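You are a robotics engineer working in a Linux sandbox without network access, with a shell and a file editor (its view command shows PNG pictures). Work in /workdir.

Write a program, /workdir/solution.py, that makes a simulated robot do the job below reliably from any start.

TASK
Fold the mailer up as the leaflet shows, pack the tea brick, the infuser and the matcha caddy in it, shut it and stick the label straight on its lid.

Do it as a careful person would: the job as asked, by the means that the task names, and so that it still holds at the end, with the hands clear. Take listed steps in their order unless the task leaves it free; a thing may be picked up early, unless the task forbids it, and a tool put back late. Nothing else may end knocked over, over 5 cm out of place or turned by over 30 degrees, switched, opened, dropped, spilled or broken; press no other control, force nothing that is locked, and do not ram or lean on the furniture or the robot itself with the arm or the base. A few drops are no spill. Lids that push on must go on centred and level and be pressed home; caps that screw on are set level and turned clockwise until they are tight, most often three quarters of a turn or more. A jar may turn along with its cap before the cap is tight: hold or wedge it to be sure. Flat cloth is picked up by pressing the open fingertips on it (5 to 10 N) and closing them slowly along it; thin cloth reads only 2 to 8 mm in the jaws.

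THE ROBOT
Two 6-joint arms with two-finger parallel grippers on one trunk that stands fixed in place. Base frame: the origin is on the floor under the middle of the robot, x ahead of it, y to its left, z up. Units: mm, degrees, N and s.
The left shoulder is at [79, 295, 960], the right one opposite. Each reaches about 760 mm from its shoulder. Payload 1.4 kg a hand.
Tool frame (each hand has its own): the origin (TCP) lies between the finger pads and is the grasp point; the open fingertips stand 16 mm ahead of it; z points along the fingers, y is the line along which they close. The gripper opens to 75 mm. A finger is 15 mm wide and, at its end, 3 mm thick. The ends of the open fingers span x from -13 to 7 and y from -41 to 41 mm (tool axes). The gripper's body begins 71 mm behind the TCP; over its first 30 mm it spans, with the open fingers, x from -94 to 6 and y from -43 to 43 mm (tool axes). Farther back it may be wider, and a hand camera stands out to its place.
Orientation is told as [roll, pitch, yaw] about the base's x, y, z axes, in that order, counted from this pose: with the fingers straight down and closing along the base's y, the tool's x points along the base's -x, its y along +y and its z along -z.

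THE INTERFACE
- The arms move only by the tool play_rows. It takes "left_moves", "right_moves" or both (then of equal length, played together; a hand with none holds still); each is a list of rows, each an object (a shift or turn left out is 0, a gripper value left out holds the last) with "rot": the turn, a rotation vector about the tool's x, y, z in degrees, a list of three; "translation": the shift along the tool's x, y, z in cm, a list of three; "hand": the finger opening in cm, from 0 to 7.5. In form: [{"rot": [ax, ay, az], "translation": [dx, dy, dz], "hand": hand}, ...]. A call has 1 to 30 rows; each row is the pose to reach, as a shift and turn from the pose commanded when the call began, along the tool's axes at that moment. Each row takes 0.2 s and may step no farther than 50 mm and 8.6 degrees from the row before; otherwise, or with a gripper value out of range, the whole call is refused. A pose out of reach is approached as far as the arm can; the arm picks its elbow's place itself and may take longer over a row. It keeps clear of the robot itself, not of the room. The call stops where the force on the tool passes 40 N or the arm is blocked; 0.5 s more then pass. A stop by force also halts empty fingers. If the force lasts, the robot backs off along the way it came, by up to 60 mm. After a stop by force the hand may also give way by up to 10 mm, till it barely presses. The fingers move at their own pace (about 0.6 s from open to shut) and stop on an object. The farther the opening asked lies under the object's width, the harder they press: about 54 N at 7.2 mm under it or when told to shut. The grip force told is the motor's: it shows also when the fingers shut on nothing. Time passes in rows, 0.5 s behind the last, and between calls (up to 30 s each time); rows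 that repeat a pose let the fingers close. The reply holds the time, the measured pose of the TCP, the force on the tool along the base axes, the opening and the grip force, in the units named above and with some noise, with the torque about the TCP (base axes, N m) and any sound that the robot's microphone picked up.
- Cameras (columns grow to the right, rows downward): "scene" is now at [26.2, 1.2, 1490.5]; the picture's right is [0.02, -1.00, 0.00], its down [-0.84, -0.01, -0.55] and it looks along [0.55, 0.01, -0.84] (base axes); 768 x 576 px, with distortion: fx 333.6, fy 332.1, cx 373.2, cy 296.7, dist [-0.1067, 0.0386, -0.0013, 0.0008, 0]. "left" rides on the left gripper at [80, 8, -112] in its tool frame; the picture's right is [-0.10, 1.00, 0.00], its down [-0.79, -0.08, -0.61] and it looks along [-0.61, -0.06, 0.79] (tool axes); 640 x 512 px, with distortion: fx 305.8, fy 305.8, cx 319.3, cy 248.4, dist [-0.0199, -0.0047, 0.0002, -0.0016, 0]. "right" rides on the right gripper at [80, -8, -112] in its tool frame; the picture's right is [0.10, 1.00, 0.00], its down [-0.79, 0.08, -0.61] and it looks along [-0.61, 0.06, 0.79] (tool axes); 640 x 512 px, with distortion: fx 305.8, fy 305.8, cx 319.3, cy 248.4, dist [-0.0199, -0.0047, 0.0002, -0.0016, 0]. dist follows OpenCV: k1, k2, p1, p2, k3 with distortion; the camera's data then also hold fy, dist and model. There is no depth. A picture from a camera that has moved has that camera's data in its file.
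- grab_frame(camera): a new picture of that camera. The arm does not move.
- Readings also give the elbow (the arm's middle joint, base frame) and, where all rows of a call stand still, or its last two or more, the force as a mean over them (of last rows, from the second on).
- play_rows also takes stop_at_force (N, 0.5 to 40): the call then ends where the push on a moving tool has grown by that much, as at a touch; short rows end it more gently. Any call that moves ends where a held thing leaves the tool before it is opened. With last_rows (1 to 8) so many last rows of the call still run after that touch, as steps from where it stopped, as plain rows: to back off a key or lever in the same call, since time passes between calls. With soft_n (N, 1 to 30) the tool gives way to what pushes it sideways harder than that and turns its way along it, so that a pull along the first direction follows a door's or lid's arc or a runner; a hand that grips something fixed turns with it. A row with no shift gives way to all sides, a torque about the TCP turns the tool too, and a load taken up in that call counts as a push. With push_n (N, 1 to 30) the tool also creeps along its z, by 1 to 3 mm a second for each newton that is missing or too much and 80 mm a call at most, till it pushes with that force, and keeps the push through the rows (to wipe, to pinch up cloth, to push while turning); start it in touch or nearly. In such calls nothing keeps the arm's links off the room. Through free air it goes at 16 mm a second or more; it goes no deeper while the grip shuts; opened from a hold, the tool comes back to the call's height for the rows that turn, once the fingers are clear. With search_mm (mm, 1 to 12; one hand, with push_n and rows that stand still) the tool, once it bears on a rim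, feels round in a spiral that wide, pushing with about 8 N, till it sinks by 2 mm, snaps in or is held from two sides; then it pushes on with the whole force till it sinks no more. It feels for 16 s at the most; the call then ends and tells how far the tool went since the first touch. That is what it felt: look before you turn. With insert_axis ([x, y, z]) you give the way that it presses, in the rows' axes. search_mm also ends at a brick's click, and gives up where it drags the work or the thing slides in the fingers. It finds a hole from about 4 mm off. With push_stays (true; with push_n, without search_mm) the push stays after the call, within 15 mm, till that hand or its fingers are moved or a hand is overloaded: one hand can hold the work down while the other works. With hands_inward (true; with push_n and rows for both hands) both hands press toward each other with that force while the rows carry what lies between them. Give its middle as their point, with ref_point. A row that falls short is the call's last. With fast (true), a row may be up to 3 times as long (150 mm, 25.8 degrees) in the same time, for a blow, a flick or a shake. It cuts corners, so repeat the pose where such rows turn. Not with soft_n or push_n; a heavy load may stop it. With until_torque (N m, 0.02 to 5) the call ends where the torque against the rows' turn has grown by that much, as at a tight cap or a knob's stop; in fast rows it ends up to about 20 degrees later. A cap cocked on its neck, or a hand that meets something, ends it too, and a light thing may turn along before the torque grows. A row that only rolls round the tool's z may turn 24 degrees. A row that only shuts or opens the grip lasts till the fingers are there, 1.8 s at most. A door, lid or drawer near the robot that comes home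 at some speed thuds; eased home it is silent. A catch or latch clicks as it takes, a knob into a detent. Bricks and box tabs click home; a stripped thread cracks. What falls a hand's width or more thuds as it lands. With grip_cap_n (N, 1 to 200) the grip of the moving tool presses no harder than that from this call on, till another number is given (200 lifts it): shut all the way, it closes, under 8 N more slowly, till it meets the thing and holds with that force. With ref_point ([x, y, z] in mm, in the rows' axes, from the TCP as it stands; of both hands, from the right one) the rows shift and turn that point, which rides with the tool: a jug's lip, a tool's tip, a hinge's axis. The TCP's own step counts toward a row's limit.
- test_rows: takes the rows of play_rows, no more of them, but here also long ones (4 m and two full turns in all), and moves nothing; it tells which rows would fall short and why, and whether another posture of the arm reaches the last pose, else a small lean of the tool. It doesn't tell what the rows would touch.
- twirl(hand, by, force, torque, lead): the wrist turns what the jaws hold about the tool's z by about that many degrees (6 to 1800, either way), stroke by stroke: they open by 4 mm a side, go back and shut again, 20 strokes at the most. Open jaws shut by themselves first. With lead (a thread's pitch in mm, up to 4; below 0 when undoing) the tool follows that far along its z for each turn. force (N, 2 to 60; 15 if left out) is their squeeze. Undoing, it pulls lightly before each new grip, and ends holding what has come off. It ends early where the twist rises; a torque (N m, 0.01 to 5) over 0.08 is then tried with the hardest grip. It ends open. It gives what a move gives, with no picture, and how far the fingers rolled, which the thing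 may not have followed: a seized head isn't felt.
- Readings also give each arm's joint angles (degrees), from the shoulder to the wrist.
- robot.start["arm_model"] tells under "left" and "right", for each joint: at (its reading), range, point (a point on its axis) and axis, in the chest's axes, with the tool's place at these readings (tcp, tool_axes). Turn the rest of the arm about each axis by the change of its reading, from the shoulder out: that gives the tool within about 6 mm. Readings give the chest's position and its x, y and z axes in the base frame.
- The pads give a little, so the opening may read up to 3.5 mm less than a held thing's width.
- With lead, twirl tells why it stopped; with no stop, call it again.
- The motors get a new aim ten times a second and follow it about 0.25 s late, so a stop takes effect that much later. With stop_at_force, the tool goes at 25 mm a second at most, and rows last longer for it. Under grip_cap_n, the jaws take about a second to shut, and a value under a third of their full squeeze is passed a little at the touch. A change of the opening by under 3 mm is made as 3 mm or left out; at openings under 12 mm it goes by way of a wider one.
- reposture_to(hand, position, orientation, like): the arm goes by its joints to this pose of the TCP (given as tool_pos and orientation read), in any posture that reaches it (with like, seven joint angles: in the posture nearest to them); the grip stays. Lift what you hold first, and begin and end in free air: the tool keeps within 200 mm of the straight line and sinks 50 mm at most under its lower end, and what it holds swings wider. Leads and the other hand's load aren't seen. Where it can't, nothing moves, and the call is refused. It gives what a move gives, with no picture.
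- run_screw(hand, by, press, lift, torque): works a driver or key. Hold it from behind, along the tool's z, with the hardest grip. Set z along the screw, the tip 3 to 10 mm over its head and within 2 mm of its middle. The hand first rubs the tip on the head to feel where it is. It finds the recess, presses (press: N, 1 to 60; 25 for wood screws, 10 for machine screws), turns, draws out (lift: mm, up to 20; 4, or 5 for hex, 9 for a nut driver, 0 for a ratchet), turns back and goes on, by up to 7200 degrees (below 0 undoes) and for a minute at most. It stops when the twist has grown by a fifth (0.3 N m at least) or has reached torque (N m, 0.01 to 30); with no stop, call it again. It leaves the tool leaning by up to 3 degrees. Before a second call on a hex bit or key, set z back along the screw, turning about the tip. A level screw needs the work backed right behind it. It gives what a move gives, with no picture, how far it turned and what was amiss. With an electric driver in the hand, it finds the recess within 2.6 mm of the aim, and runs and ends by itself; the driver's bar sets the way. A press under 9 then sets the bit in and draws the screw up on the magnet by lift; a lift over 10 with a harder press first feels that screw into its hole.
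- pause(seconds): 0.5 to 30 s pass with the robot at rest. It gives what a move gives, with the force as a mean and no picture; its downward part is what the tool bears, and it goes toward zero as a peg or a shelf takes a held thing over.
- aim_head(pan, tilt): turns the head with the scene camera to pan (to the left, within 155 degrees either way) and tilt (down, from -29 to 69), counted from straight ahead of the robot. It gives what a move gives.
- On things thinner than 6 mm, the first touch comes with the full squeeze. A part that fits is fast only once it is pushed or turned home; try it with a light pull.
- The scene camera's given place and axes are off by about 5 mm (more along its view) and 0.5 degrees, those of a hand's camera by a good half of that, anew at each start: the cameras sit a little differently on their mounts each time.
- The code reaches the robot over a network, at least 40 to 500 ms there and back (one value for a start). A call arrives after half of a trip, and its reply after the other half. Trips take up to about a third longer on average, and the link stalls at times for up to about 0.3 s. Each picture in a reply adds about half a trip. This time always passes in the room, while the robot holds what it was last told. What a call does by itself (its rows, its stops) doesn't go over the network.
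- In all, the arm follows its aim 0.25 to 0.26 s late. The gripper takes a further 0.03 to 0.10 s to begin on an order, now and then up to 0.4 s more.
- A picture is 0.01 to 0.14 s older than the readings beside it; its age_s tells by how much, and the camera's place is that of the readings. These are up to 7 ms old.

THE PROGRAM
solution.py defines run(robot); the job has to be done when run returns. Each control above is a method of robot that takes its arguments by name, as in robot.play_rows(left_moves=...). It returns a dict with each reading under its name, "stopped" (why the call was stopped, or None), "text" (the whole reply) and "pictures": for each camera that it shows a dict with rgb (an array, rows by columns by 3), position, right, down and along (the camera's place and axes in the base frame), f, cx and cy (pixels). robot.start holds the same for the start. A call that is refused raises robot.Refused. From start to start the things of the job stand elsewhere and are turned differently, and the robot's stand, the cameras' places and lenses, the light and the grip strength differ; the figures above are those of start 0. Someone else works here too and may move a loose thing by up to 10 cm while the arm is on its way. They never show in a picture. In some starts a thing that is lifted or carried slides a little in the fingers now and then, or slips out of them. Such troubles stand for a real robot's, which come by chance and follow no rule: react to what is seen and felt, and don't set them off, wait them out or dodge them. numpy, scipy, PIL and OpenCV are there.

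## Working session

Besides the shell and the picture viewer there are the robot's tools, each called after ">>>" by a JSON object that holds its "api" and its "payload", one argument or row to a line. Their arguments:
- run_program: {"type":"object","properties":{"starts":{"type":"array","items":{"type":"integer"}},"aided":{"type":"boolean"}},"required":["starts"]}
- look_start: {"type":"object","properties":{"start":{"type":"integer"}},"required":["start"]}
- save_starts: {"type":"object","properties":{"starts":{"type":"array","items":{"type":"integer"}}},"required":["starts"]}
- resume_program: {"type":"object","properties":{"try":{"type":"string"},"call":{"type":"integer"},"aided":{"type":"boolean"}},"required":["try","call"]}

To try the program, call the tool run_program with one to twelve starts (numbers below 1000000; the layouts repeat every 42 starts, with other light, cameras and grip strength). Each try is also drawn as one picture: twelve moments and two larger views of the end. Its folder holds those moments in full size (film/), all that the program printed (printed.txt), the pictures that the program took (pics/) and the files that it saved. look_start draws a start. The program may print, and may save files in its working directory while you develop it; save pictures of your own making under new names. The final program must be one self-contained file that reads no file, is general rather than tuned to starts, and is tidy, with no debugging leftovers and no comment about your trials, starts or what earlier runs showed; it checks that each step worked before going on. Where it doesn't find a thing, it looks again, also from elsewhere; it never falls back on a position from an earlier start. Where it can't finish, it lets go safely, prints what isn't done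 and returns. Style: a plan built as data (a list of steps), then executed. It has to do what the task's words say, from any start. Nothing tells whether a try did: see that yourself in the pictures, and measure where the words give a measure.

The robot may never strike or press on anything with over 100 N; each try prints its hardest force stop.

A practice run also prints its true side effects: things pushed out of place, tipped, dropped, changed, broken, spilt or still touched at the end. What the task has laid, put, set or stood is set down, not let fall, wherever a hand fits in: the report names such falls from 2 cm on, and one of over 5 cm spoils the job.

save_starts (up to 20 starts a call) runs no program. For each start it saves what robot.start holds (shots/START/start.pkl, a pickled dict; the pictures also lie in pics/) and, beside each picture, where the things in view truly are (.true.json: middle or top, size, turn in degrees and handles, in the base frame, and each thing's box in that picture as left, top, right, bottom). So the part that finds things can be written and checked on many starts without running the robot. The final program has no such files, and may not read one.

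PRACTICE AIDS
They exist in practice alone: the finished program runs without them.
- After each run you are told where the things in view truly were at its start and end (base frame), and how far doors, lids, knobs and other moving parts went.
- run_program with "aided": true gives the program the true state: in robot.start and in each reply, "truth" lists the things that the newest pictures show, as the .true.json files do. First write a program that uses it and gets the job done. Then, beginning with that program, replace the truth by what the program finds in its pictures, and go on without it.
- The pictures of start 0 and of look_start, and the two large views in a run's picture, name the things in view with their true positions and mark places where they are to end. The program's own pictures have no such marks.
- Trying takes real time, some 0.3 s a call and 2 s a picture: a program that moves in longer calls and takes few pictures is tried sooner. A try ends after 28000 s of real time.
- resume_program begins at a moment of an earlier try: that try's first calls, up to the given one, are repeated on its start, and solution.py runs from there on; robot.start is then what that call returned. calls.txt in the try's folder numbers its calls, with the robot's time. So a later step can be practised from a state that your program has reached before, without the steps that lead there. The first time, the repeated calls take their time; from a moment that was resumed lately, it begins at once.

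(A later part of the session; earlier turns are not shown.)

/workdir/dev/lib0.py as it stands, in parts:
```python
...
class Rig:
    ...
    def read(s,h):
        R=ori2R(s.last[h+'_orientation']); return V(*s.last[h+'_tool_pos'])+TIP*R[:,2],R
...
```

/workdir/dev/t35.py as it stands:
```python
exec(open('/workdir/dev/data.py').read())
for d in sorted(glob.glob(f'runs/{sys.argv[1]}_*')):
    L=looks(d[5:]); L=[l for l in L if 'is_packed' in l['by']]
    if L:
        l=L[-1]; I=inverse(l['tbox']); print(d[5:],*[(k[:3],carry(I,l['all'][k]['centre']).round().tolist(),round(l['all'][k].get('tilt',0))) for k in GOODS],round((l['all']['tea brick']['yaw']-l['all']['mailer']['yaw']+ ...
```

```bash
cd /workdir && sed -n 960,1552p solution.py
```

```text
        return on_table(x, y, 20)
    return on_table(max(x, 350), y, np.interp(x, (315, 343), (35, 20)))


def is_in_reach(job):
    return (np.abs(gap(job.box, work_place(job))) < (9, 16, 1, 1, 1, 4.5)).all()


def slide_blank(job, target):
    """Both hands press on the card and slide it."""
    spot = vec(82, 104, CARD) if job.box[0, 3] < 365 and job.folds.get("back", 0) < 8 else vec(0, 104, CARD)
    paths = {}
    for hand, s in SIDE.items():
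        points = [carry(between(job.box, target, share), spot * (1, s, 1)) for share in (0, 0.5, 1)]
        start, *stops = (frame(point, lean(min((420 - point[0]) / 5, 0), s * 33, 0)) for point in points)
        push = 3 * unit(points[2] - points[0] + 1e-6) - 5 * Z
        paths[hand] = [At(frame(100 * Z) @ start, 0, speed=220), At(frame(15 * Z) @ start, speed=120), At(start, speed=30),
                       At(push=-5 * Z), *(At(stop, push=push, rows=4) for stop in stops), At(rows=2), At(push=0, rows=6),
                       At(frame(100 * Z) @ stops[1], speed=150)]
    job.rig.move(paths, speed=60)
    job.stand_back()
    job.box, _ = seek_mailer(job.rig.look("scene"), target, job.folds)
    job.sight(())


def bring_in_reach(job):
    for _ in range(3):
        if not is_in_reach(job):
            slide_blank(job, work_place(job))


def calibrate(job, hand):
    """Looks at the blank from several postures to learn where the fingertips truly are."""
    arm, views, sightings = job.hands[hand], [], []
    for point, axes in VIEWS:
        job.move(hand, [to(point, lean(*axes), grip=75), At()], base=on_table(415, np.clip(job.box[1, 3], -60, 70), 0), speed=220)
        views.append((arm.settled, job.rig.look(hand)))
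    before = job.box
    job.stand_back()
    job.sight(())
    require(np.linalg.norm(gap(job.box, before)) < 2, "the blank has moved meanwhile")
    tips = fingertip_pixels([picture for _, picture in views])
    for angles, picture in views:
        picture.pose = arm.camera_at(angles)
        found, unsure, shares = fit_mailer([picture], job.box, {}, {picture: (20, 20, 20, 6, 6, 6)})
        if shares[0] > 0.55:
            sightings.append((angles, found[picture], unsure[picture]))
            arm.calibrate(sightings, picture, tips)


def is_calibrated(job, hand):
    misfits = job.hands[hand].misfits
    return len(misfits) > 5 and np.median(misfits) < 5


# ---------------------------------------------------------------- folding up the front and back walls


def prise_front(job):
    """One finger presses on the base while the other, squeezing against the front wall's edge, is rolled upward."""
    def rolled(angle, opening, **more):
        return to((-38, 30, CARD), turn(Y * (angle - 1.5)) @ lean(0, 15, 90), opening / 2, **more)

    bring_in_reach(job)
    arm, start, job.expected = job.hands["left"], rolled(0, 75, speed=20), {"front": 24}
    job.move("left", [At(frame(60 * Z) @ start.pose, 75, speed=220), At(frame(10 * Z) @ start.pose), start, At(push=-16 * Z)])
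    job.move("left", [rolled(0, 69, grip=52, rows=6)], grip_cap_n=10)
    job.move("left", [At(push=-Z * np.clip(41 - np.linalg.norm(arm.force), 14, 24), rows=2)])
    job.move("left", [rolled(12, 67, rows=3), At(rows=5), rolled(24, 65, rows=3), At(rows=8), rolled(38, 60, rows=4), At(rows=15),
                      rolled(18, 62, push=-8 * Z)], grip_cap_n=14)
    job.move("left", [At(grip=75, push=0, rows=3)], grip_cap_n=200)
    job.let_go("left")


def lift_lid(job):
    """Pressing the bent front wall flat rocks the lid's end off the table, so that a wing can be taken."""
    def wing(back, bend, out=0, tilt=0, **more):
        return by_edge(panel_pose("left wing", {"base": tilt, "back": back, "left wing": bend}), (172, 100), slant, out, **more)

    bring_in_reach(job)
    axes, front, slant = lean(-18, 15, 90), job.folds["front"], np.interp(job.box[1, 3], (0, 100), (10, 4))
    upright = lean(np.interp(job.box[0, 3], (325, 400), (6, -18)), 15, 90)
    job.hold("right", (-88, 50), upright, 10)
    job.expected = {"base": front - 6, "front": front - 6}
    job.sight(["left"])
    at = wing(0, 25, tilt=max(job.folds.pop("base"), 8)).pose
    job.expected = {"back": 42, "lid": 0, "left wing": 8}
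    job.move("left", [At(frame((-10, 50, 30)) @ at, 50, speed=220), At(frame((-5, 45, 3)) @ at), At(at, speed=60),
                      At(grip=0, rows=6)])
    require(job.hands["left"].opening > 0.5, "the lid's wing is not in the fingers")
    job.move("right", [At(push=0, rows=3), to((-88, 50, 35), upright), to((-35, 55, 35), axes),
                       to((-35, 55, CARD), axes, speed=40), At(push=-16 * Z)])
    job.move("left", [wing(25, 22), wing(50, 14), wing(75, 6), wing(100, 0), At(rows=10)], speed=80)
    job.move("left", [wing(75, 6), wing(55, 12), At(grip=50, rows=3), wing(55, 12, out=60)], speed=100)
    job.let_go("right")


def by_edge(panel, point, slant, out=0, **more):
    """A waypoint with a finger on each face of a panel, reaching in from its left edge."""
    along = -vec(sin(slant), cos(slant), 0)
    return At(panel @ frame(vec(*point, CARD / 2) - out * along, np.column_stack([np.cross(-Z, along), -Z, along])), **more)


def crease_front(job):
    """Gets a finger under the front wall and bends it far past upright, since card springs back."""
    def arc(angle, radius, back, force, **more):
        return to((-55.5 - radius * cos(angle), 34, 1.4 + radius * sin(angle)), lean(back, 30 + angle / 14, 90), -17.5,
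                  push=force * vec(sin(angle + 10), 0, cos(angle + 10)), **more)

    bring_in_reach(job)
    low, job.expected = job.folds["front"] / 2 - 1, {"front": 78}
    job.hold("right", (29, 34), lean(1, 30, 90), 21)
    job.move("left", [arc(40, 90, -30, 0, grip=35, speed=220), arc(10, 68, -35, 0),
                      arc(low, 56, -35, 0, speed=30), arc(low + 6, 42, -35, 1, speed=40)])
    job.steer("left", [arc(angle, 43, -35, 5) for angle in (40, 65, 85, 105, 125, 140)])
    job.braced("left", [At(rows=20), arc(130, 44, -35, 1), arc(100, 44, -33, 0), arc(70, 50, -30, 0),
                        arc(80, 110, -25, 0)], speed=100)
    job.let_go("right")


def crease_back(job):
    """Leads lid and back wall over the base and bears on the wall close to its crease."""
    def arc(angle, out, force, v=55, radius=125, **more):
        return to((55.5 + radius * cos(angle), v, radius * sin(angle)), lean(np.clip((75 - v) / 3, -12, 0), out, 0),
                  push=force * vec(-sin(angle), 0, cos(angle)), **more)

    bring_in_reach(job)
    job.expected = {"back": 95, "front": 66, "left back ear": -30, "right back ear": -30}
    job.hold("right", (-14, 135), lean(-8, 28, -5), 18)
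    job.move("left", [arc(25, 55, 0, v=170, grip=0), arc(25, 55, 0, v=100)])
    job.move("left", [arc(55, 57, 1, 75), arc(88, 55, 1), arc(112, 50, 1, radius=110), arc(130, 42, 2, radius=60),
                      arc(140, 35, 4, radius=38), At(rows=2)], speed=100)
    job.bear("left", vec(-0.45, 0, -0.9), 17)
    job.move("left", [arc(160, 35, 3, radius=45), arc(120, 50, 0, radius=70), arc(70, 55, 0, 75, 90), arc(65, 50, 0, v=170)])
    job.let_go("right")


# ---------------------------------------------------------------- rolling the side walls


def clamp(job, hand, z=22):
    """Pinches the front wall, sets it upright and presses it on the table."""
    def wall(angle, v, z, spin=90, **more):
        return At(panel_pose("front", {"front": angle - 90}) @ to((-55.5, v, z), lean(0, 30, spin)).pose, **more)

    angle = np.clip(job.folds["front"], 68, 86)
    job.move(hand, [wall(angle - 8, 120, 110, 75, grip=45, speed=220), wall(angle, 55, 75), wall(angle, 35, z, speed=80),
                    At(grip=0, rows=5)])
    require(job.hands[hand].opening > 0.5, "the front wall is not in the fingers")
    job.move(hand, [wall(89, 35, z, push=-12 * Z, rows=5)])
    job.folds["front"] = 89


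def unclamp(job, hand):
    job.move(hand, [At(push=0, rows=4), At(grip=40, rows=3), job.shifted(hand, (0, 25, 60)), job.shifted(hand, (-20, 70, 100))])


def carry_to(job, hand, y, yaw):
    """Slides the mailer by its clamped front wall."""
    target, here = on_table(max(402, job.room["front"] + 70), y, yaw), job.hands[hand].goal
    there = target @ inverse(job.box) @ here
    watch = job.placed(OTHER[hand], WATCH, target)
    job.rig.move({hand: [At(push=0), At(frame(9 * Z) @ here), At(frame(9 * Z) @ there), At(there, rows=2), At(push=-12 * Z)],
                  OTHER[hand]: [At(), At(), watch]}, speed=80)
    job.box = target
    job.sight([OTHER[hand]])


def crease_back_ear(job, hand):
    def arc(angle, radius, z, axes, force=1.3, **more):
        return to((55.5 - radius * sin(angle), 90 + radius * cos(angle), z), lean(*axes),
                  push=force * vec(-cos(angle), -sin(angle), 0), **more)

    job.move(hand, [arc(-10, 110, 80, (-5, 48, 0), 0, grip=0, speed=220), arc(-37, 75, 30, (-5, 48, 0), 0, speed=150),
                    arc(-58, 51, 18, (-5, 48, 0), 0), arc(-30, 38, 18, (-8, 50, 0)), arc(0, 37, 18, (-22, 54, -2)),
                    arc(30, 38, 17, (-36, 48, -12)), arc(60, 39, 16, (-43, 42, -16)), arc(90, 40, 14, (-48, 24, -12)),
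                    arc(120, 40, 12, (-49, 11, -5)), arc(143, 39, 10, (-52, 5, -6)), At(rows=20)], speed=60)
    job.move(hand, [arc(110, 42, 14, (-49, 12, -5), 0), arc(95, 62, 30, (-46, 20, -5), 0),
                    arc(85, 75, 80, (-38, 25, 10), 0)], speed=80)


def crease_front_ear(job, hand):
    def arc(angle, radius, z, back, opening, force=1.3, **more):
        return to((radius * sin(angle) - 55.5, 90 + radius * cos(angle), z), lean(back, 40, 90), opening / 2, grip=opening,
                  push=force * vec(cos(angle), -sin(angle), 0), **more)

    job.move(hand, [arc(-45, 55, 80, -12, 20, 0, speed=150), arc(-55, 46, 20, -12, 20, 0, speed=150), arc(0, 38, 20, -12, 30),
                    arc(45, 38, 20, -10, 55), arc(85, 38, 20, -6, 55), arc(120, 38, 22, -3, 48),
                    arc(135, 38, 22, 0, 36)], speed=60)
    job.move(hand, [to((-46.5, 57, 22), lean(0, 40, 90), grip=21, push=0, rows=3), At(rows=20)])
    job.move(hand, [to((-40, 57, 24), lean(0, 40, 90), grip=45), to((-45, 70, 80), lean(-10, 35, 90))], speed=80)


def roll_side(job, hand):
    """Gets a finger under the side flap, rolls it over the ears and squeezes it till its tabs click into their slots."""
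    def tilted(out):
        return lean(0, out, 0) @ turn(Y * -28)

    def arc(outer, inner, out, opening, force, u=-10):
        top = min(90, 0.8 * inner)
        pose = panel_pose("left inner", {"left outer": outer, "left top": top, "left inner": inner - top})
        return to(carry(pose, (u, 195, 0)), tilted(out), -opening / 2, grip=opening, push=force * pose[:3, 2])

    job.expected, job.rig.heard = {f"{hand} outer": 52, f"{hand} top": 50, f"{hand} inner": 65}, ""
    if job.folds.get(f"{hand} top", 0) + job.folds.get(f"{hand} inner", 0) > 70:
        path = [to((-12, v, z), tilted(38), 37, grip=75, speed=120) for v, z in ((160, 90), (150, 30), (122, 32), (97, 38))]
        path.append(arc(90, 95, 18, 52, 0.5))
    else:
        down, up = (job.shifted(OTHER[hand], (0, 0, z), speed=70) for z in (0, 42))
        job.move(hand, [to((-20, 200, 90), tilted(48), grip=0, speed=220), to((-20, 232, 45), tilted(48))])
        job.move(hand, [At(), to((-20, 226, 20), tilted(48))], [At(push=0), up])
        job.move(hand, [to((-20, 199, 16), tilted(48)), arc(8, 8, 48, 0, 0.5, -20), At()],
                 [At(), down, At(push=-12 * Z)], speed=60)
        path = [arc(25, 15, 48, 0, 1, -17), arc(50, 18, 48, 0, 1, -13), arc(85, 20, 35, 40, 1.5), arc(90, 40, 20, 70, 2.5),
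                arc(90, 70, 15, 70, 2.5), arc(90, 95, 10, 60, 2.5)]
    job.move(hand, path + [arc(90, 120, 5, 52, 2.5), arc(90, 145, 3, 38, 2), arc(90, 157, 0, 31, 1.5)], speed=60)
    require(job.hands[hand].opening < 40, f"the {hand} wall does not roll in")
    for z in (18, 14, 11):
        job.move(hand, [to((-6, 82, z), tilted(0), grip=31, push=-1.5 * Z, rows=3)])
        job.move(hand, [to((-6, 87, z + 2), tilted(0), grip=0, push=0, rows=9)])
        if job.hands[hand].opening < 12:
            break
        job.move(hand, [At(grip=31)])
    for squeeze in (8, 12, 16):
        if "click" not in job.rig.heard and job.hands[hand].opening < 13:
            job.move(hand, [to((-3, 89, z + 5 - squeeze), tilted(0), push=-(squeeze + 3) * Z, rows=5), At(rows=2)],
                     grip_cap_n=squeeze)
    if "click" in job.rig.heard:
        wall = {f"{hand} {name}": 90 for name in ("back ear", "front ear", "top", "inner")}
        job.locked |= {*wall, "front", "back"}
        job.folds, job.expected = {**job.folds, **wall, f"{hand} outer": 90, "front": 89, "back": 89}, {}
    job.move(hand, [At(push=0)])
    job.move(hand, [At(grip=30 if "click" in job.rig.heard else 75)], grip_cap_n=200)
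    job.move(hand, [to((-15, 89, 72), tilted(0))])


def fold_side(job, hand):
    holder, ears = OTHER[hand], {f"{hand} back ear": crease_back_ear, f"{hand} front ear": crease_front_ear}
    clamp(job, holder)
    y = job.between_things(-35, 310, 222) if hand == "left" else min(job.between_things(60, 175, 355), 225)
    carry_to(job, holder, y, 2 * SIDE[hand])
    job.expected = dict.fromkeys(ears, 88)
    for ear, crease in ears.items():
        if job.folds.get(ear, 0) < 75:
            crease(job, hand)
    job.move(hand, [WATCH, At()], speed=220)
    job.sight([hand])
    require(min(job.folds[ear] for ear in ears) > 70, f"the {hand} ears spring back")
    roll_side(job, hand)
    unclamp(job, holder)


def is_locked(job, hand):
    job.inspect()
    return f"{hand} inner" in job.locked and job.folds[f"{hand} outer"] > 82


# ---------------------------------------------------------------- packing

# name: width in the jaws, spin and roll of the hand over the mailer, and the fingertips' way down into it
GOODS = {"tea brick": (46, 0, 11, [(0, -30, 78), (0, -38, 20), (0, -51, 16), (0, -51, 11)]),
         "infuser": (44, 83, 2, [(-9, 12, 80), (-12, 9, 18), (-15, -1, 14), (-15, -1, 10)]),
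         "matcha caddy": (55, 90, -15, [(6, 44, 82), (14, 47, 46), (19, 47, 22), (20, 39, 19), (20, 39, 14.5)])}


def packing_line(job):
    """The mailer's y for packing: the hand's camera needs room between the brick and the lid."""
    x, y, _ = job.places["tea brick"][:3, 3]
    return job.between_things(np.clip(y - 300, -35, 25) if x > 400 else 25, 190, 195)


def lean_lid_back(job):
    def lid(angle, **more):
        return to(carry(panel_pose("lid", {"back": 89, "lid": angle}), (190, 55, CARD + 2)), lean(-45, 20, 0), **more)

    clamp(job, "left", 33)
    carry_to(job, "left", packing_line(job), 0)
    job.expected = {"lid": -18}
    job.move("right", [lid(25, grip=0), lid(0), lid(-43, push=(1.5, 0, -1), speed=80), At(rows=10), lid(-10, push=0), lid(20)])
    unclamp(job, "left")


def is_packed(job, name):
    job.inspect()
    place, score = seek_thing(job.rig.look("scene"), name, job.box @ frame(CARD * Z), 70)
    return score > 0.4 and (np.abs(carry(inverse(job.box), place[:3, 3])) < (38, 68, 9)).all()
< truncated lines 287-295 >
...rasp, [(x, side * (GOODS[name][0] / 2 + 13), min(x, 0)) for x in (4, -6, -16) for side in (-1, 1)])
    return min((np.linalg.norm((fingers - job.places[other][:3, 3])[:, :2], axis=1).min() - GOODS[other][0] / 2
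                for other in neighbours(name)), default=np.inf)


def choose_grasp(job, name):
    """Pose and tilt of the least tilted grasp that is in reach, clear of the neighbours, and keeps the camera off the lid."""
    def grasp(heading, back, roll):
        axes = turn(Z * heading) @ turn(X * roll) @ lean(back - 25, 0, 0)
        return place @ to((0, 0, 7 + abs(roll) / 6), axes).pose, np.hypot(back, roll)

    def merit(choice):
        pose, tilt = choice
        room = arm.room(At(pose), At(frame(45 * Z) @ pose))
        u, v, _ = job.local("left", pose @ arm.mount)[:3, 3]
        return 3 * min(room, 6) + room / 20 + min(max(15 - u, v - 160), 0) + min(finger_room(job, name, pose), 14) - tilt

    arm, place = job.hands["left"], job.find("left", name)
    headings, rolls = ((0, 180), range(-12, 13, 3)) if THINGS[name][2] else (range(0, 360, 10), (0,))
    return max(itertools.starmap(grasp, itertools.product(headings, range(-18, 16, 3), rolls)), key=merit)


def slide_clear(job, name, grasp):
    """Presses on the thing's top and slides it to where the fingers fit between it and its neighbours."""
    shift = max((vec(x, y, 0) for x, y in itertools.product(range(-30, 31, 3), repeat=2)),
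                key=lambda shift: min(finger_room(job, name, frame(shift) @ grasp), 18) - np.linalg.norm(shift) / 3)
    top = frame((THINGS[name][0][:, 2].max() - 7) * Z) @ grasp
    job.rig.move({"left": [At(frame(25 * Z) @ top, 0, speed=150), At(top), At(push=-3 * Z),
                           At(frame(shift) @ top, push=1.7 * unit(shift + 1e-6) - 3 * Z), At(rows=2), At(push=0, rows=4),
                           At(frame(shift + 40 * Z) @ top, speed=80)]}, speed=30)


def pick_up(job, name):
    """Returns the tilt of the grasp. After a miss it looks where the goods are now."""
    arm, width = job.hands["left"], GOODS[name][0]
    for _ in range(4):
        grasp, tilt = choose_grasp(job, name)
        if finger_room(job, name, grasp) < 7:
            slide_clear(job, name, grasp)
            grasp, tilt = choose_grasp(job, name)
        down = [At(frame(45 * Z) @ grasp, width + 20), At(), At(grasp, speed=60), At()]
        job.rig.move({"left": down, "right": [job.placed("right", WATCH)]})
        if gap(arm.pose, arm.goal)[2] < 7:
            job.rig.move({"left": [At(grip=width - 9)]})
        if abs(arm.opening - width + 1) < 4.5:
            job.taken["left"] = grasp
            job.rig.move({"left": [At(frame(36 * Z) @ grasp)]}, speed=80)
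            return tilt
        job.rig.move({"left": [At(grip=width + 20, rows=3), arm.raised(grasp, 100 * Z - 30 * grasp[:3, 2])]})
        for other in (name, *neighbours(name)):
            job.search_thing(other, 330)
    raise Trouble(f"the {name} is not in the fingers")


def pack(job, name):
    width, spin, roll, way = GOODS[name]
    arm, tilt = job.hands["left"], pick_up(job, name)
    job.sight(["right"])
    axes, way = turn(-Z * spin) @ turn(-X * roll) @ lean(-25, 0, 0), way + tilt / 3.5 * Z
    beside, aside = turn(Z * spin / 4) @ axes, max(job.local("left", arm.goal)[1, 3], 260)
    job.move("left", [to((0, aside, 50), beside), to((-15, 150, 50), beside), to((-15, 145, 82), beside), to(way[0], axes)])
    require(arm.opening > width - 5.5, f"the {name} has slipped out")
    job.move("left", [to(point, axes) for point in way[1:]], speed=60)
    require(gap(arm.pose, arm.goal)[2] < 10, f"the {name} does not go down to the floor")
    job.move("left", [At(grip=width + 6)])
    del job.taken["left"]
    job.move("left", [job.shifted("left", (-5, 8, 70), speed=80), job.shifted("left", (-20, 100, 100))])


# ---------------------------------------------------------------- shutting the lid


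def crease_flap(job, hand, name, point, slant, bent, eased):
    """Takes a flap of the lid by its edge and leads lid and flap to two pairs of angles in turn."""
    def held(lid, angle, out=0):
        return by_edge(panel_pose(name, {"back": 89, "lid": lid, name: angle}), point, slant, out)

    flap = name.replace("left", hand)
    job.folds.setdefault(flap, 0)
    clamp(job, OTHER[hand], 33)
    job.sight([hand])
    first, job.expected = (job.folds["lid"], job.folds[flap]), {"lid": -14, flap: eased[1]}
    near = held(*first)
    near.pose[:3, :3] = held(first[0], max(first[1], 18)).pose[:3, :3]
    job.move(hand, [At(near.pose @ frame(-60 * Z), 45, speed=220), near, At(grip=0, rows=5)])
    require(job.hands[hand].opening > 0.5, f"the {flap} is not in the fingers")
    for start, end, rows in ((first, bent, 15), (bent, eased, 1)):
        job.move(hand, [held(*angles) for angles in np.linspace(start, end, 5)[1:]] + [At(rows=rows)], speed=90)
    job.move(hand, [At(grip=30)])
    job.move(hand, [held(*eased, 60)])


def fold_wing(job, hand):
    """Bends a wing halfway, then squeezes it against the lid so that it stays square to it."""
    def astride(v, behind, ahead, **more):
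        middle = panel_pose("lid", {"back": 89, "lid": -14}) @ frame((ahead - behind) / 2 * Z)
        return by_edge(middle, (172, v), 35, grip=ahead + behind, **more)

    crease_flap(job, hand, "left wing", (183, 113), 33, (np.interp(job.box[0, 3], (410, 440), (-28, -24)), 112), (-14, 60))
    job.expected[f"{hand} wing"] = 94
    job.move(hand, [astride(135, 20, 29, speed=150), astride(105, 20, 29, speed=150), astride(76, 18, 29), astride(60, 7, 24),
                    astride(50, 7, 15), astride(47, 7, 6.5), At(rows=25)], speed=50)
    job.move(hand, [astride(50, 12, 55, rows=4)])
    job.move(hand, [astride(135, 12, 55)])
    unclamp(job, OTHER[hand])


def fold_tuck(job):
    crease_flap(job, "left", "tuck", (245, 42), 49, (-45, 110), (-5, 58))
    unclamp(job, "right")


def wings_in(job):
    """Presses on the tuck flap beside its crease, slowly, since a quick or level push would shove the mailer away."""
    def ridge(lid, **more):
        return to(carry(panel_pose("tuck", {**job.folds, "lid": lid}), (229, 0, 0)), lean(-7, 35, 0), **more)

    lid, job.expected = job.folds["lid"], {"lid": 42}
    job.move("left", [At(frame((0, v, 20)) @ ridge(lid).pose, 0, speed=220) for v in (130, 0)] + [ridge(lid)], speed=60)
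    job.move("left", [ridge(angle, push=-1.5 * Z) for angle in np.linspace(lid, 72, 6)[1:]] + [At(rows=15)], speed=15)
    job.move("left", [ridge(45, push=0), ridge(25), At(frame((0, 130, 10)) @ ridge(25).pose)])


def tuck_in(job):
    """The right fingers back the mailer up; one left finger leads the tuck flap in, then the other presses on the lid."""
    def flap(lid, tuck, off=0, **more):
        def point(lid, tuck):
            return carry(panel_pose("tuck", {"back": 90, "lid": lid, "tuck": tuck}), (247, -32, -1 - off))

        levers = np.degrees([point(lid + 1, tuck), point(lid, tuck + 1)] - point(lid, tuck))
        force = np.linalg.pinv(levers) @ (4 * (lid - 25), 2.4 * (tuck - 60))
        return to(point(lid, tuck), lean(-35, 25, 90), -20, grip=40, push=0 if off else force, **more)

    def top(lid, force):
        point = carry(panel_pose("lid", {"back": 90, "lid": lid}), (184, -32, -3))
        return to(point, lean(-15, 25, 90), 25, grip=50, push=-force * Z)

    def behind(*point, **more):
        return to(point, lean(-1, 48, 0), 31, **more)

    arm, now = job.hands["left"], (job.folds["lid"] - 3, min(job.folds["tuck"], 65))
    job.expected = {"lid": 80, "tuck": 96}
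    job.move("right", [behind(85, 150, 90, grip=62, speed=220), behind(74, 33, 20), behind(63, 28, 0, speed=30), At(push=-12 * Z),
                       At(push=(-2.5, 0, -12))])
    job.move("left", [flap(*now, off=50, speed=220), flap(*now, off=2)], speed=40)
    slack = job.local("right", job.hands["right"].pose)[0, 3] - 60
    for further in (slack, 3, 3):
        job.box = job.box @ frame(further * X)
        job.move("left", [flap(48, 98), flap(53, 113)], speed=40)
        job.move("left", [flap(62, 114)], speed=40)
        job.move("left", [flap(74, 107)], speed=40)
        if gap(arm.goal, arm.pose)[:3] @ arm.goal[:3, 2] < 6:
            job.move("left", [top(75, 1.5)], speed=40)
            job.move("left", [top(86, 3), At(rows=5)], speed=40)
            job.move("left", [At(push=0, rows=2), job.shifted("left", (-10, 15, 45))])
            break
    else:
        job.move("left", [flap(53, 105), flap(*now), flap(*now, off=50)], speed=40)
    job.move("right", [At(push=0, rows=3), behind(74, 33, 20), behind(85, 150, 90)])


def press_lid(job):
    if job.folds["lid"] < 58:
        tuck_in(job)
    above, job.expected = lean(-10, 25, 90), {"lid": 90, "tuck": 90}
    job.move("left", [to((-30, 0, 140), above, grip=0), to((-22, 0, 90), above), to((-30, 0, 57), above, push=-3 * Z, speed=40),
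                      At(push=-8 * Z), At(rows=20)])
    job.move("left", [At(push=0, rows=2), to((-42, 30, 110), above)])


# ---------------------------------------------------------------- the label

LID_TOP = 56.0
LABEL_SPOT = vec(0, -20, LID_TOP)
LABEL_PRESSES = [(14, 0), (-2, 0), (-17, 0), (-32, 0), (-34, -18), (-34, 18), (29, 18), (29, -18)]


def pinch(tilt, slant, roll=0):
    """Axes of the right hand with one finger above the other, pointing along x and down by the tilt."""
    return turn(Y * tilt) @ turn(Z * slant) @ np.column_stack([-Y, -Z, X]) @ turn(Z * roll)


def take_label(job):
    """Lifts the label's free end with the lower finger, pinches it and peels it off. Returns its slant in the fingers."""
    def under(way, x, z, opening):
        return At(label @ frame((x - 43, 0, z), pinch(*way)) @ frame((2, -opening / 2, 13)), opening)

    def merit(way):
        room = job.hands["right"].room(under(way, 0, -5, 44), under(way, 32, 105, 0))
        return min(room, 8) - np.abs(vec(*way) - (45, 0, 0)).sum() / 15

    label = job.find("right", "label")
    way = max(itertools.product((40, 45, 50, 55, 60), (-15, -10, -5, 0, 5, 10), (0, 10, 20, 30)), key=merit)
    wide = 32 / cos(way[0]) / cos(way[2])
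    job.rig.move({"right": [At(grip=wide)]})
    job.rig.swing("right", under(way, -22, 45, wide).pose)
    job.rig.move({"right": [under(way, -15, 15, wide), under(way, -5, -5, wide), under(way, 0, -3, wide)]}, speed=50)
    job.rig.move({"right": [under(way, 2, 20, wide)]}, speed=30)
    closing = [under(way, 2, 20, opening) for opening in np.linspace(wide, 13, 7)[1:]]
    job.rig.move({"right": [*closing, At(grip=0, rows=3)]}, speed=12)
    job.taken["right"] = under(way, 0, 3, 0).pose
    job.rig.move({"right": [under(way, 12, 55, 0), under(way, 32, 105, 0)]}, speed=40)
    require(seek_thing(job.rig.look("right"), "label", label, 5)[1] < 0.6, "the label has stayed on its feeder")
    return way[1]


def stick_label(job):
    """Sets the label's far end on the lid, rolls the rest down, holds it while the fingers slip off, and presses it all over."""
    def lay(tilt, angle, up=0, back=0):
        tip = LABEL_SPOT + vec(40.5 - back - 74 * cos(angle), slant / 2, up + 74 * sin(angle))
        return At(job.box @ frame(tip, pinch(tilt, slant)) @ frame(-X))

    def over(*point, **more):
        return to(LABEL_SPOT + point, lean(10, 45, 0), **more)

    def press(u, v, force):
        return [over(u, v, 14), over(u, v, 0, speed=30), At(push=-force * Z, rows=3)]

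    slant = take_label(job)
    job.sight(["left"])
    job.rig.move({"right": [lay(50, 54, 50), lay(50, 54, 8)]})
    job.rig.move({"right": [lay(50, 54, -1), lay(45, 35), lay(40, 12)]}, speed=30)
    del job.taken["right"]
    job.move("left", [over(30, 80, 74, grip=0), *press(26, 0, 4)])
    job.rig.move({"right": [At(grip=14)]})
    job.rig.move({"right": [lay(40, 10, 0, 30)]}, speed=30)
    job.rig.move({"right": [lay(45, 10, 40, 50), At(frame(-120 * Y) @ lay(60, 10, 70, 30).pose)]})
    job.move("left", [At(push=0), over(26, 0, 14)])
    for u, v in LABEL_PRESSES:
        job.move("left", [*press(u, v, 6), At(push=0), over(u, v, 14)])
    job.move("left", [over(-20, 50, 64)])


def is_labelled(job):
    job.inspect()
    place, score = seek_thing(job.rig.look("scene"), "label", job.box @ frame(LABEL_SPOT), 60)
    return score > 0.5 and (np.abs(gap(place, job.box @ frame(LABEL_SPOT))) < (12, 25, 1, 1, 1, 6)).all()


# ---------------------------------------------------------------- the plan


def folded(least):
    """A check: each of these creases is seen to stand at its angle or beyond."""
    def check(job, *_):
        job.inspect()
        return all(job.folds.get(name, 0) / angle >= 1 for name, angle in least.items())

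    return check


# Each step: what it is for, what does it, what tells that it is done, and the details given to both.
PLAN = [
    ("find the things", survey, is_surveyed),
    ("slide the blank within reach", bring_in_reach, is_in_reach),
    *((f"calibrate the {hand} arm", calibrate, is_calibrated, hand) for hand in HANDS),
    ("prise the front wall off the table", prise_front, folded({"front": 15})),
    ("lift the lid off the table", lift_lid, folded({"back": 30})),
    ("fold the front wall up", crease_front, folded({"front": 60})),
    ("fold the back wall up", crease_back, folded({"back": 87})),
    *((f"roll the {hand} wall over its ears", fold_side, is_locked, hand) for hand in HANDS),
    ("lean the lid back", lean_lid_back, folded({"lid": -10})),
    *((f"pack the {name}", pack, is_packed, name) for name in GOODS),
    *((f"fold the {hand} wing", fold_wing, folded({f"{hand} wing": 83}), hand) for hand in HANDS[::-1]),
    ("fold the tuck flap", fold_tuck, folded({"tuck": 48})),
    ("lead the wings inside the walls", wings_in, folded({"lid": 27, "left wing": 78, "right wing": 78})),
    ("lead the tuck flap behind the front wall", tuck_in, folded({"lid": 62})),
    ("press the lid home", press_lid, folded({"lid": 87})),
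    ("stick the label on", stick_label, is_labelled),
]
ATTEMPTS = 5


def carry_out(job, title, action, check, *details):
    """Tries a step till its check passes, backing off after each trouble. Tells whether it worked."""
    def guarded(function):
        try:
            return function(job, *details)
        except troubles as trouble:
            print(f"Trouble trying to {title}: {trouble}")
        for _ in range(ATTEMPTS):
            with contextlib.suppress(*troubles):
                return job.withdraw()

    troubles = Trouble, job.rig.robot.Refused, ValueError
    for _ in range(ATTEMPTS):
        guarded(action)
        if guarded(check):
            return True
    return False


def run(robot):
    job = Job(Rig(robot))
    left_over = list(itertools.dropwhile(lambda step: carry_out(job, *step), PLAN))
    if left_over:
        print("Not done:", "; ".join(title for title, *_ in left_over))
    else:
        print("The mailer is packed, shut and labelled.")
```

```bash
cd /workdir && python3 - <<'E'
import ast,re
src=open('solution.py').read()
t=ast.parse(src)
names=[]
for n in ast.walk(t):
    if isinstance(n,(ast.FunctionDef,ast.ClassDef)): names.append(n.name)
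for n in t.body:
    if isinstance(n,ast.Assign):
        for x in ast.walk(n.targets[0]):
            if isinstance(x,ast.Name): names.append(x.id)
    if isinstance(n,(ast.Import,ast.ImportFrom)):
        names+= [a.asname or a.name for a in n.names]
for n in names:
    if len(re.findall(r'\b'+n+r'\b',src))<2: print('unused',n)
# unused locals
for f in ast.walk(t):
    if isinstance(f,ast.FunctionDef):
        st={x.id for x in ast.walk(f) if isinstance(x,ast.Name) and isinstance(x.ctx,ast.Store)}|{a.arg for a in f.args.args}
        ld={x.id for x in ast.walk(f) if isinstance(x,ast.Name) and isinstance(x.ctx,ast.Load)}
        u=st-ld-{'_','self'}
        if u: print(f.name,u)
print([l for l in src.splitlines() if 'truth' in l or 'open(' in l or 'imwrite' in l])
E
python3 dev/t35.py 116
```

```text
unused run
card_votes {'step'}
[]
116_start106 ('tea', [-1.0, -48.0, 12.0], 0) ('inf', [-12.0, -3.0, 14.0], 0) ('mat', [19.0, 38.0, 14.0], 0) 1
116_start109 ('tea', [-2.0, -48.0, 12.0], 0) ('inf', [-13.0, -2.0, 14.0], 0) ('mat', [20.0, 45.0, 14.0], 0) 1
116_start129 ('tea', [0.0, -45.0, 12.0], 0) ('inf', [-14.0, 4.0, 14.0], 0) ('mat', [20.0, 41.0, 14.0], 0) -1
116_start144 ('tea', [1.0, -47.0, 12.0], 0) ('inf', [-12.0, 0.0, 14.0], 0) ('mat', [20.0, 43.0, 14.0], 0) 1
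116_start146 ('tea', [-1.0, -44.0, 12.0], 0) ('inf', [-11.0, 0.0, 14.0], 0) ('mat', [18.0, 41.0, 14.0], 0) 0
116_start147 ('tea', [3.0, -46.0, 12.0], 0) ('inf', [-12.0, 1.0, 14.0], 0) ('mat', [20.0, 44.0, 14.0], 0) 0
116_start148 ('tea', [-2.0, -45.0, 12.0], 0) ('inf', [-13.0, -1.0, 14.0], 0) ('mat', [21.0, 40.0, 14.0], 0) 1
116_start150 ('tea', [-1.0, -44.0, 12.0], 0) ('inf', [-13.0, 1.0, 14.0], 0) ('mat', [21.0, 43.0, 14.0], 0) 0
116_start151 ('tea', [1.0, -48.0, 12.0], 0) ('inf', [-12.0, -2.0, 14.0], 0) ('mat', [21.0, 44.0, 14.0], 0) -1
116_start153 ('tea', [-2.0, -43.0, 12.0], 0) ('inf', [-11.0, 2.0, 14.0], 0) ('mat', [19.0, 44.0, 14.0], 0) 0
116_start154 ('tea', [3.0, -46.0, 12.0], 0) ('inf', [-12.0, 1.0, 14.0], 0) ('mat', [18.0, 43.0, 14.0], 0) -1
116_start156 ('tea', [2.0, -48.0, 12.0], 0) ('inf', [-12.0, -3.0, 14.0], 0) ('mat', [20.0, 39.0, 14.0], 0) -1
```

```bash
cd /workdir && cp solution.py dev/final_117.py && python3 -c "import solution; print(len(solution.PLAN))"
```

```text
21
```

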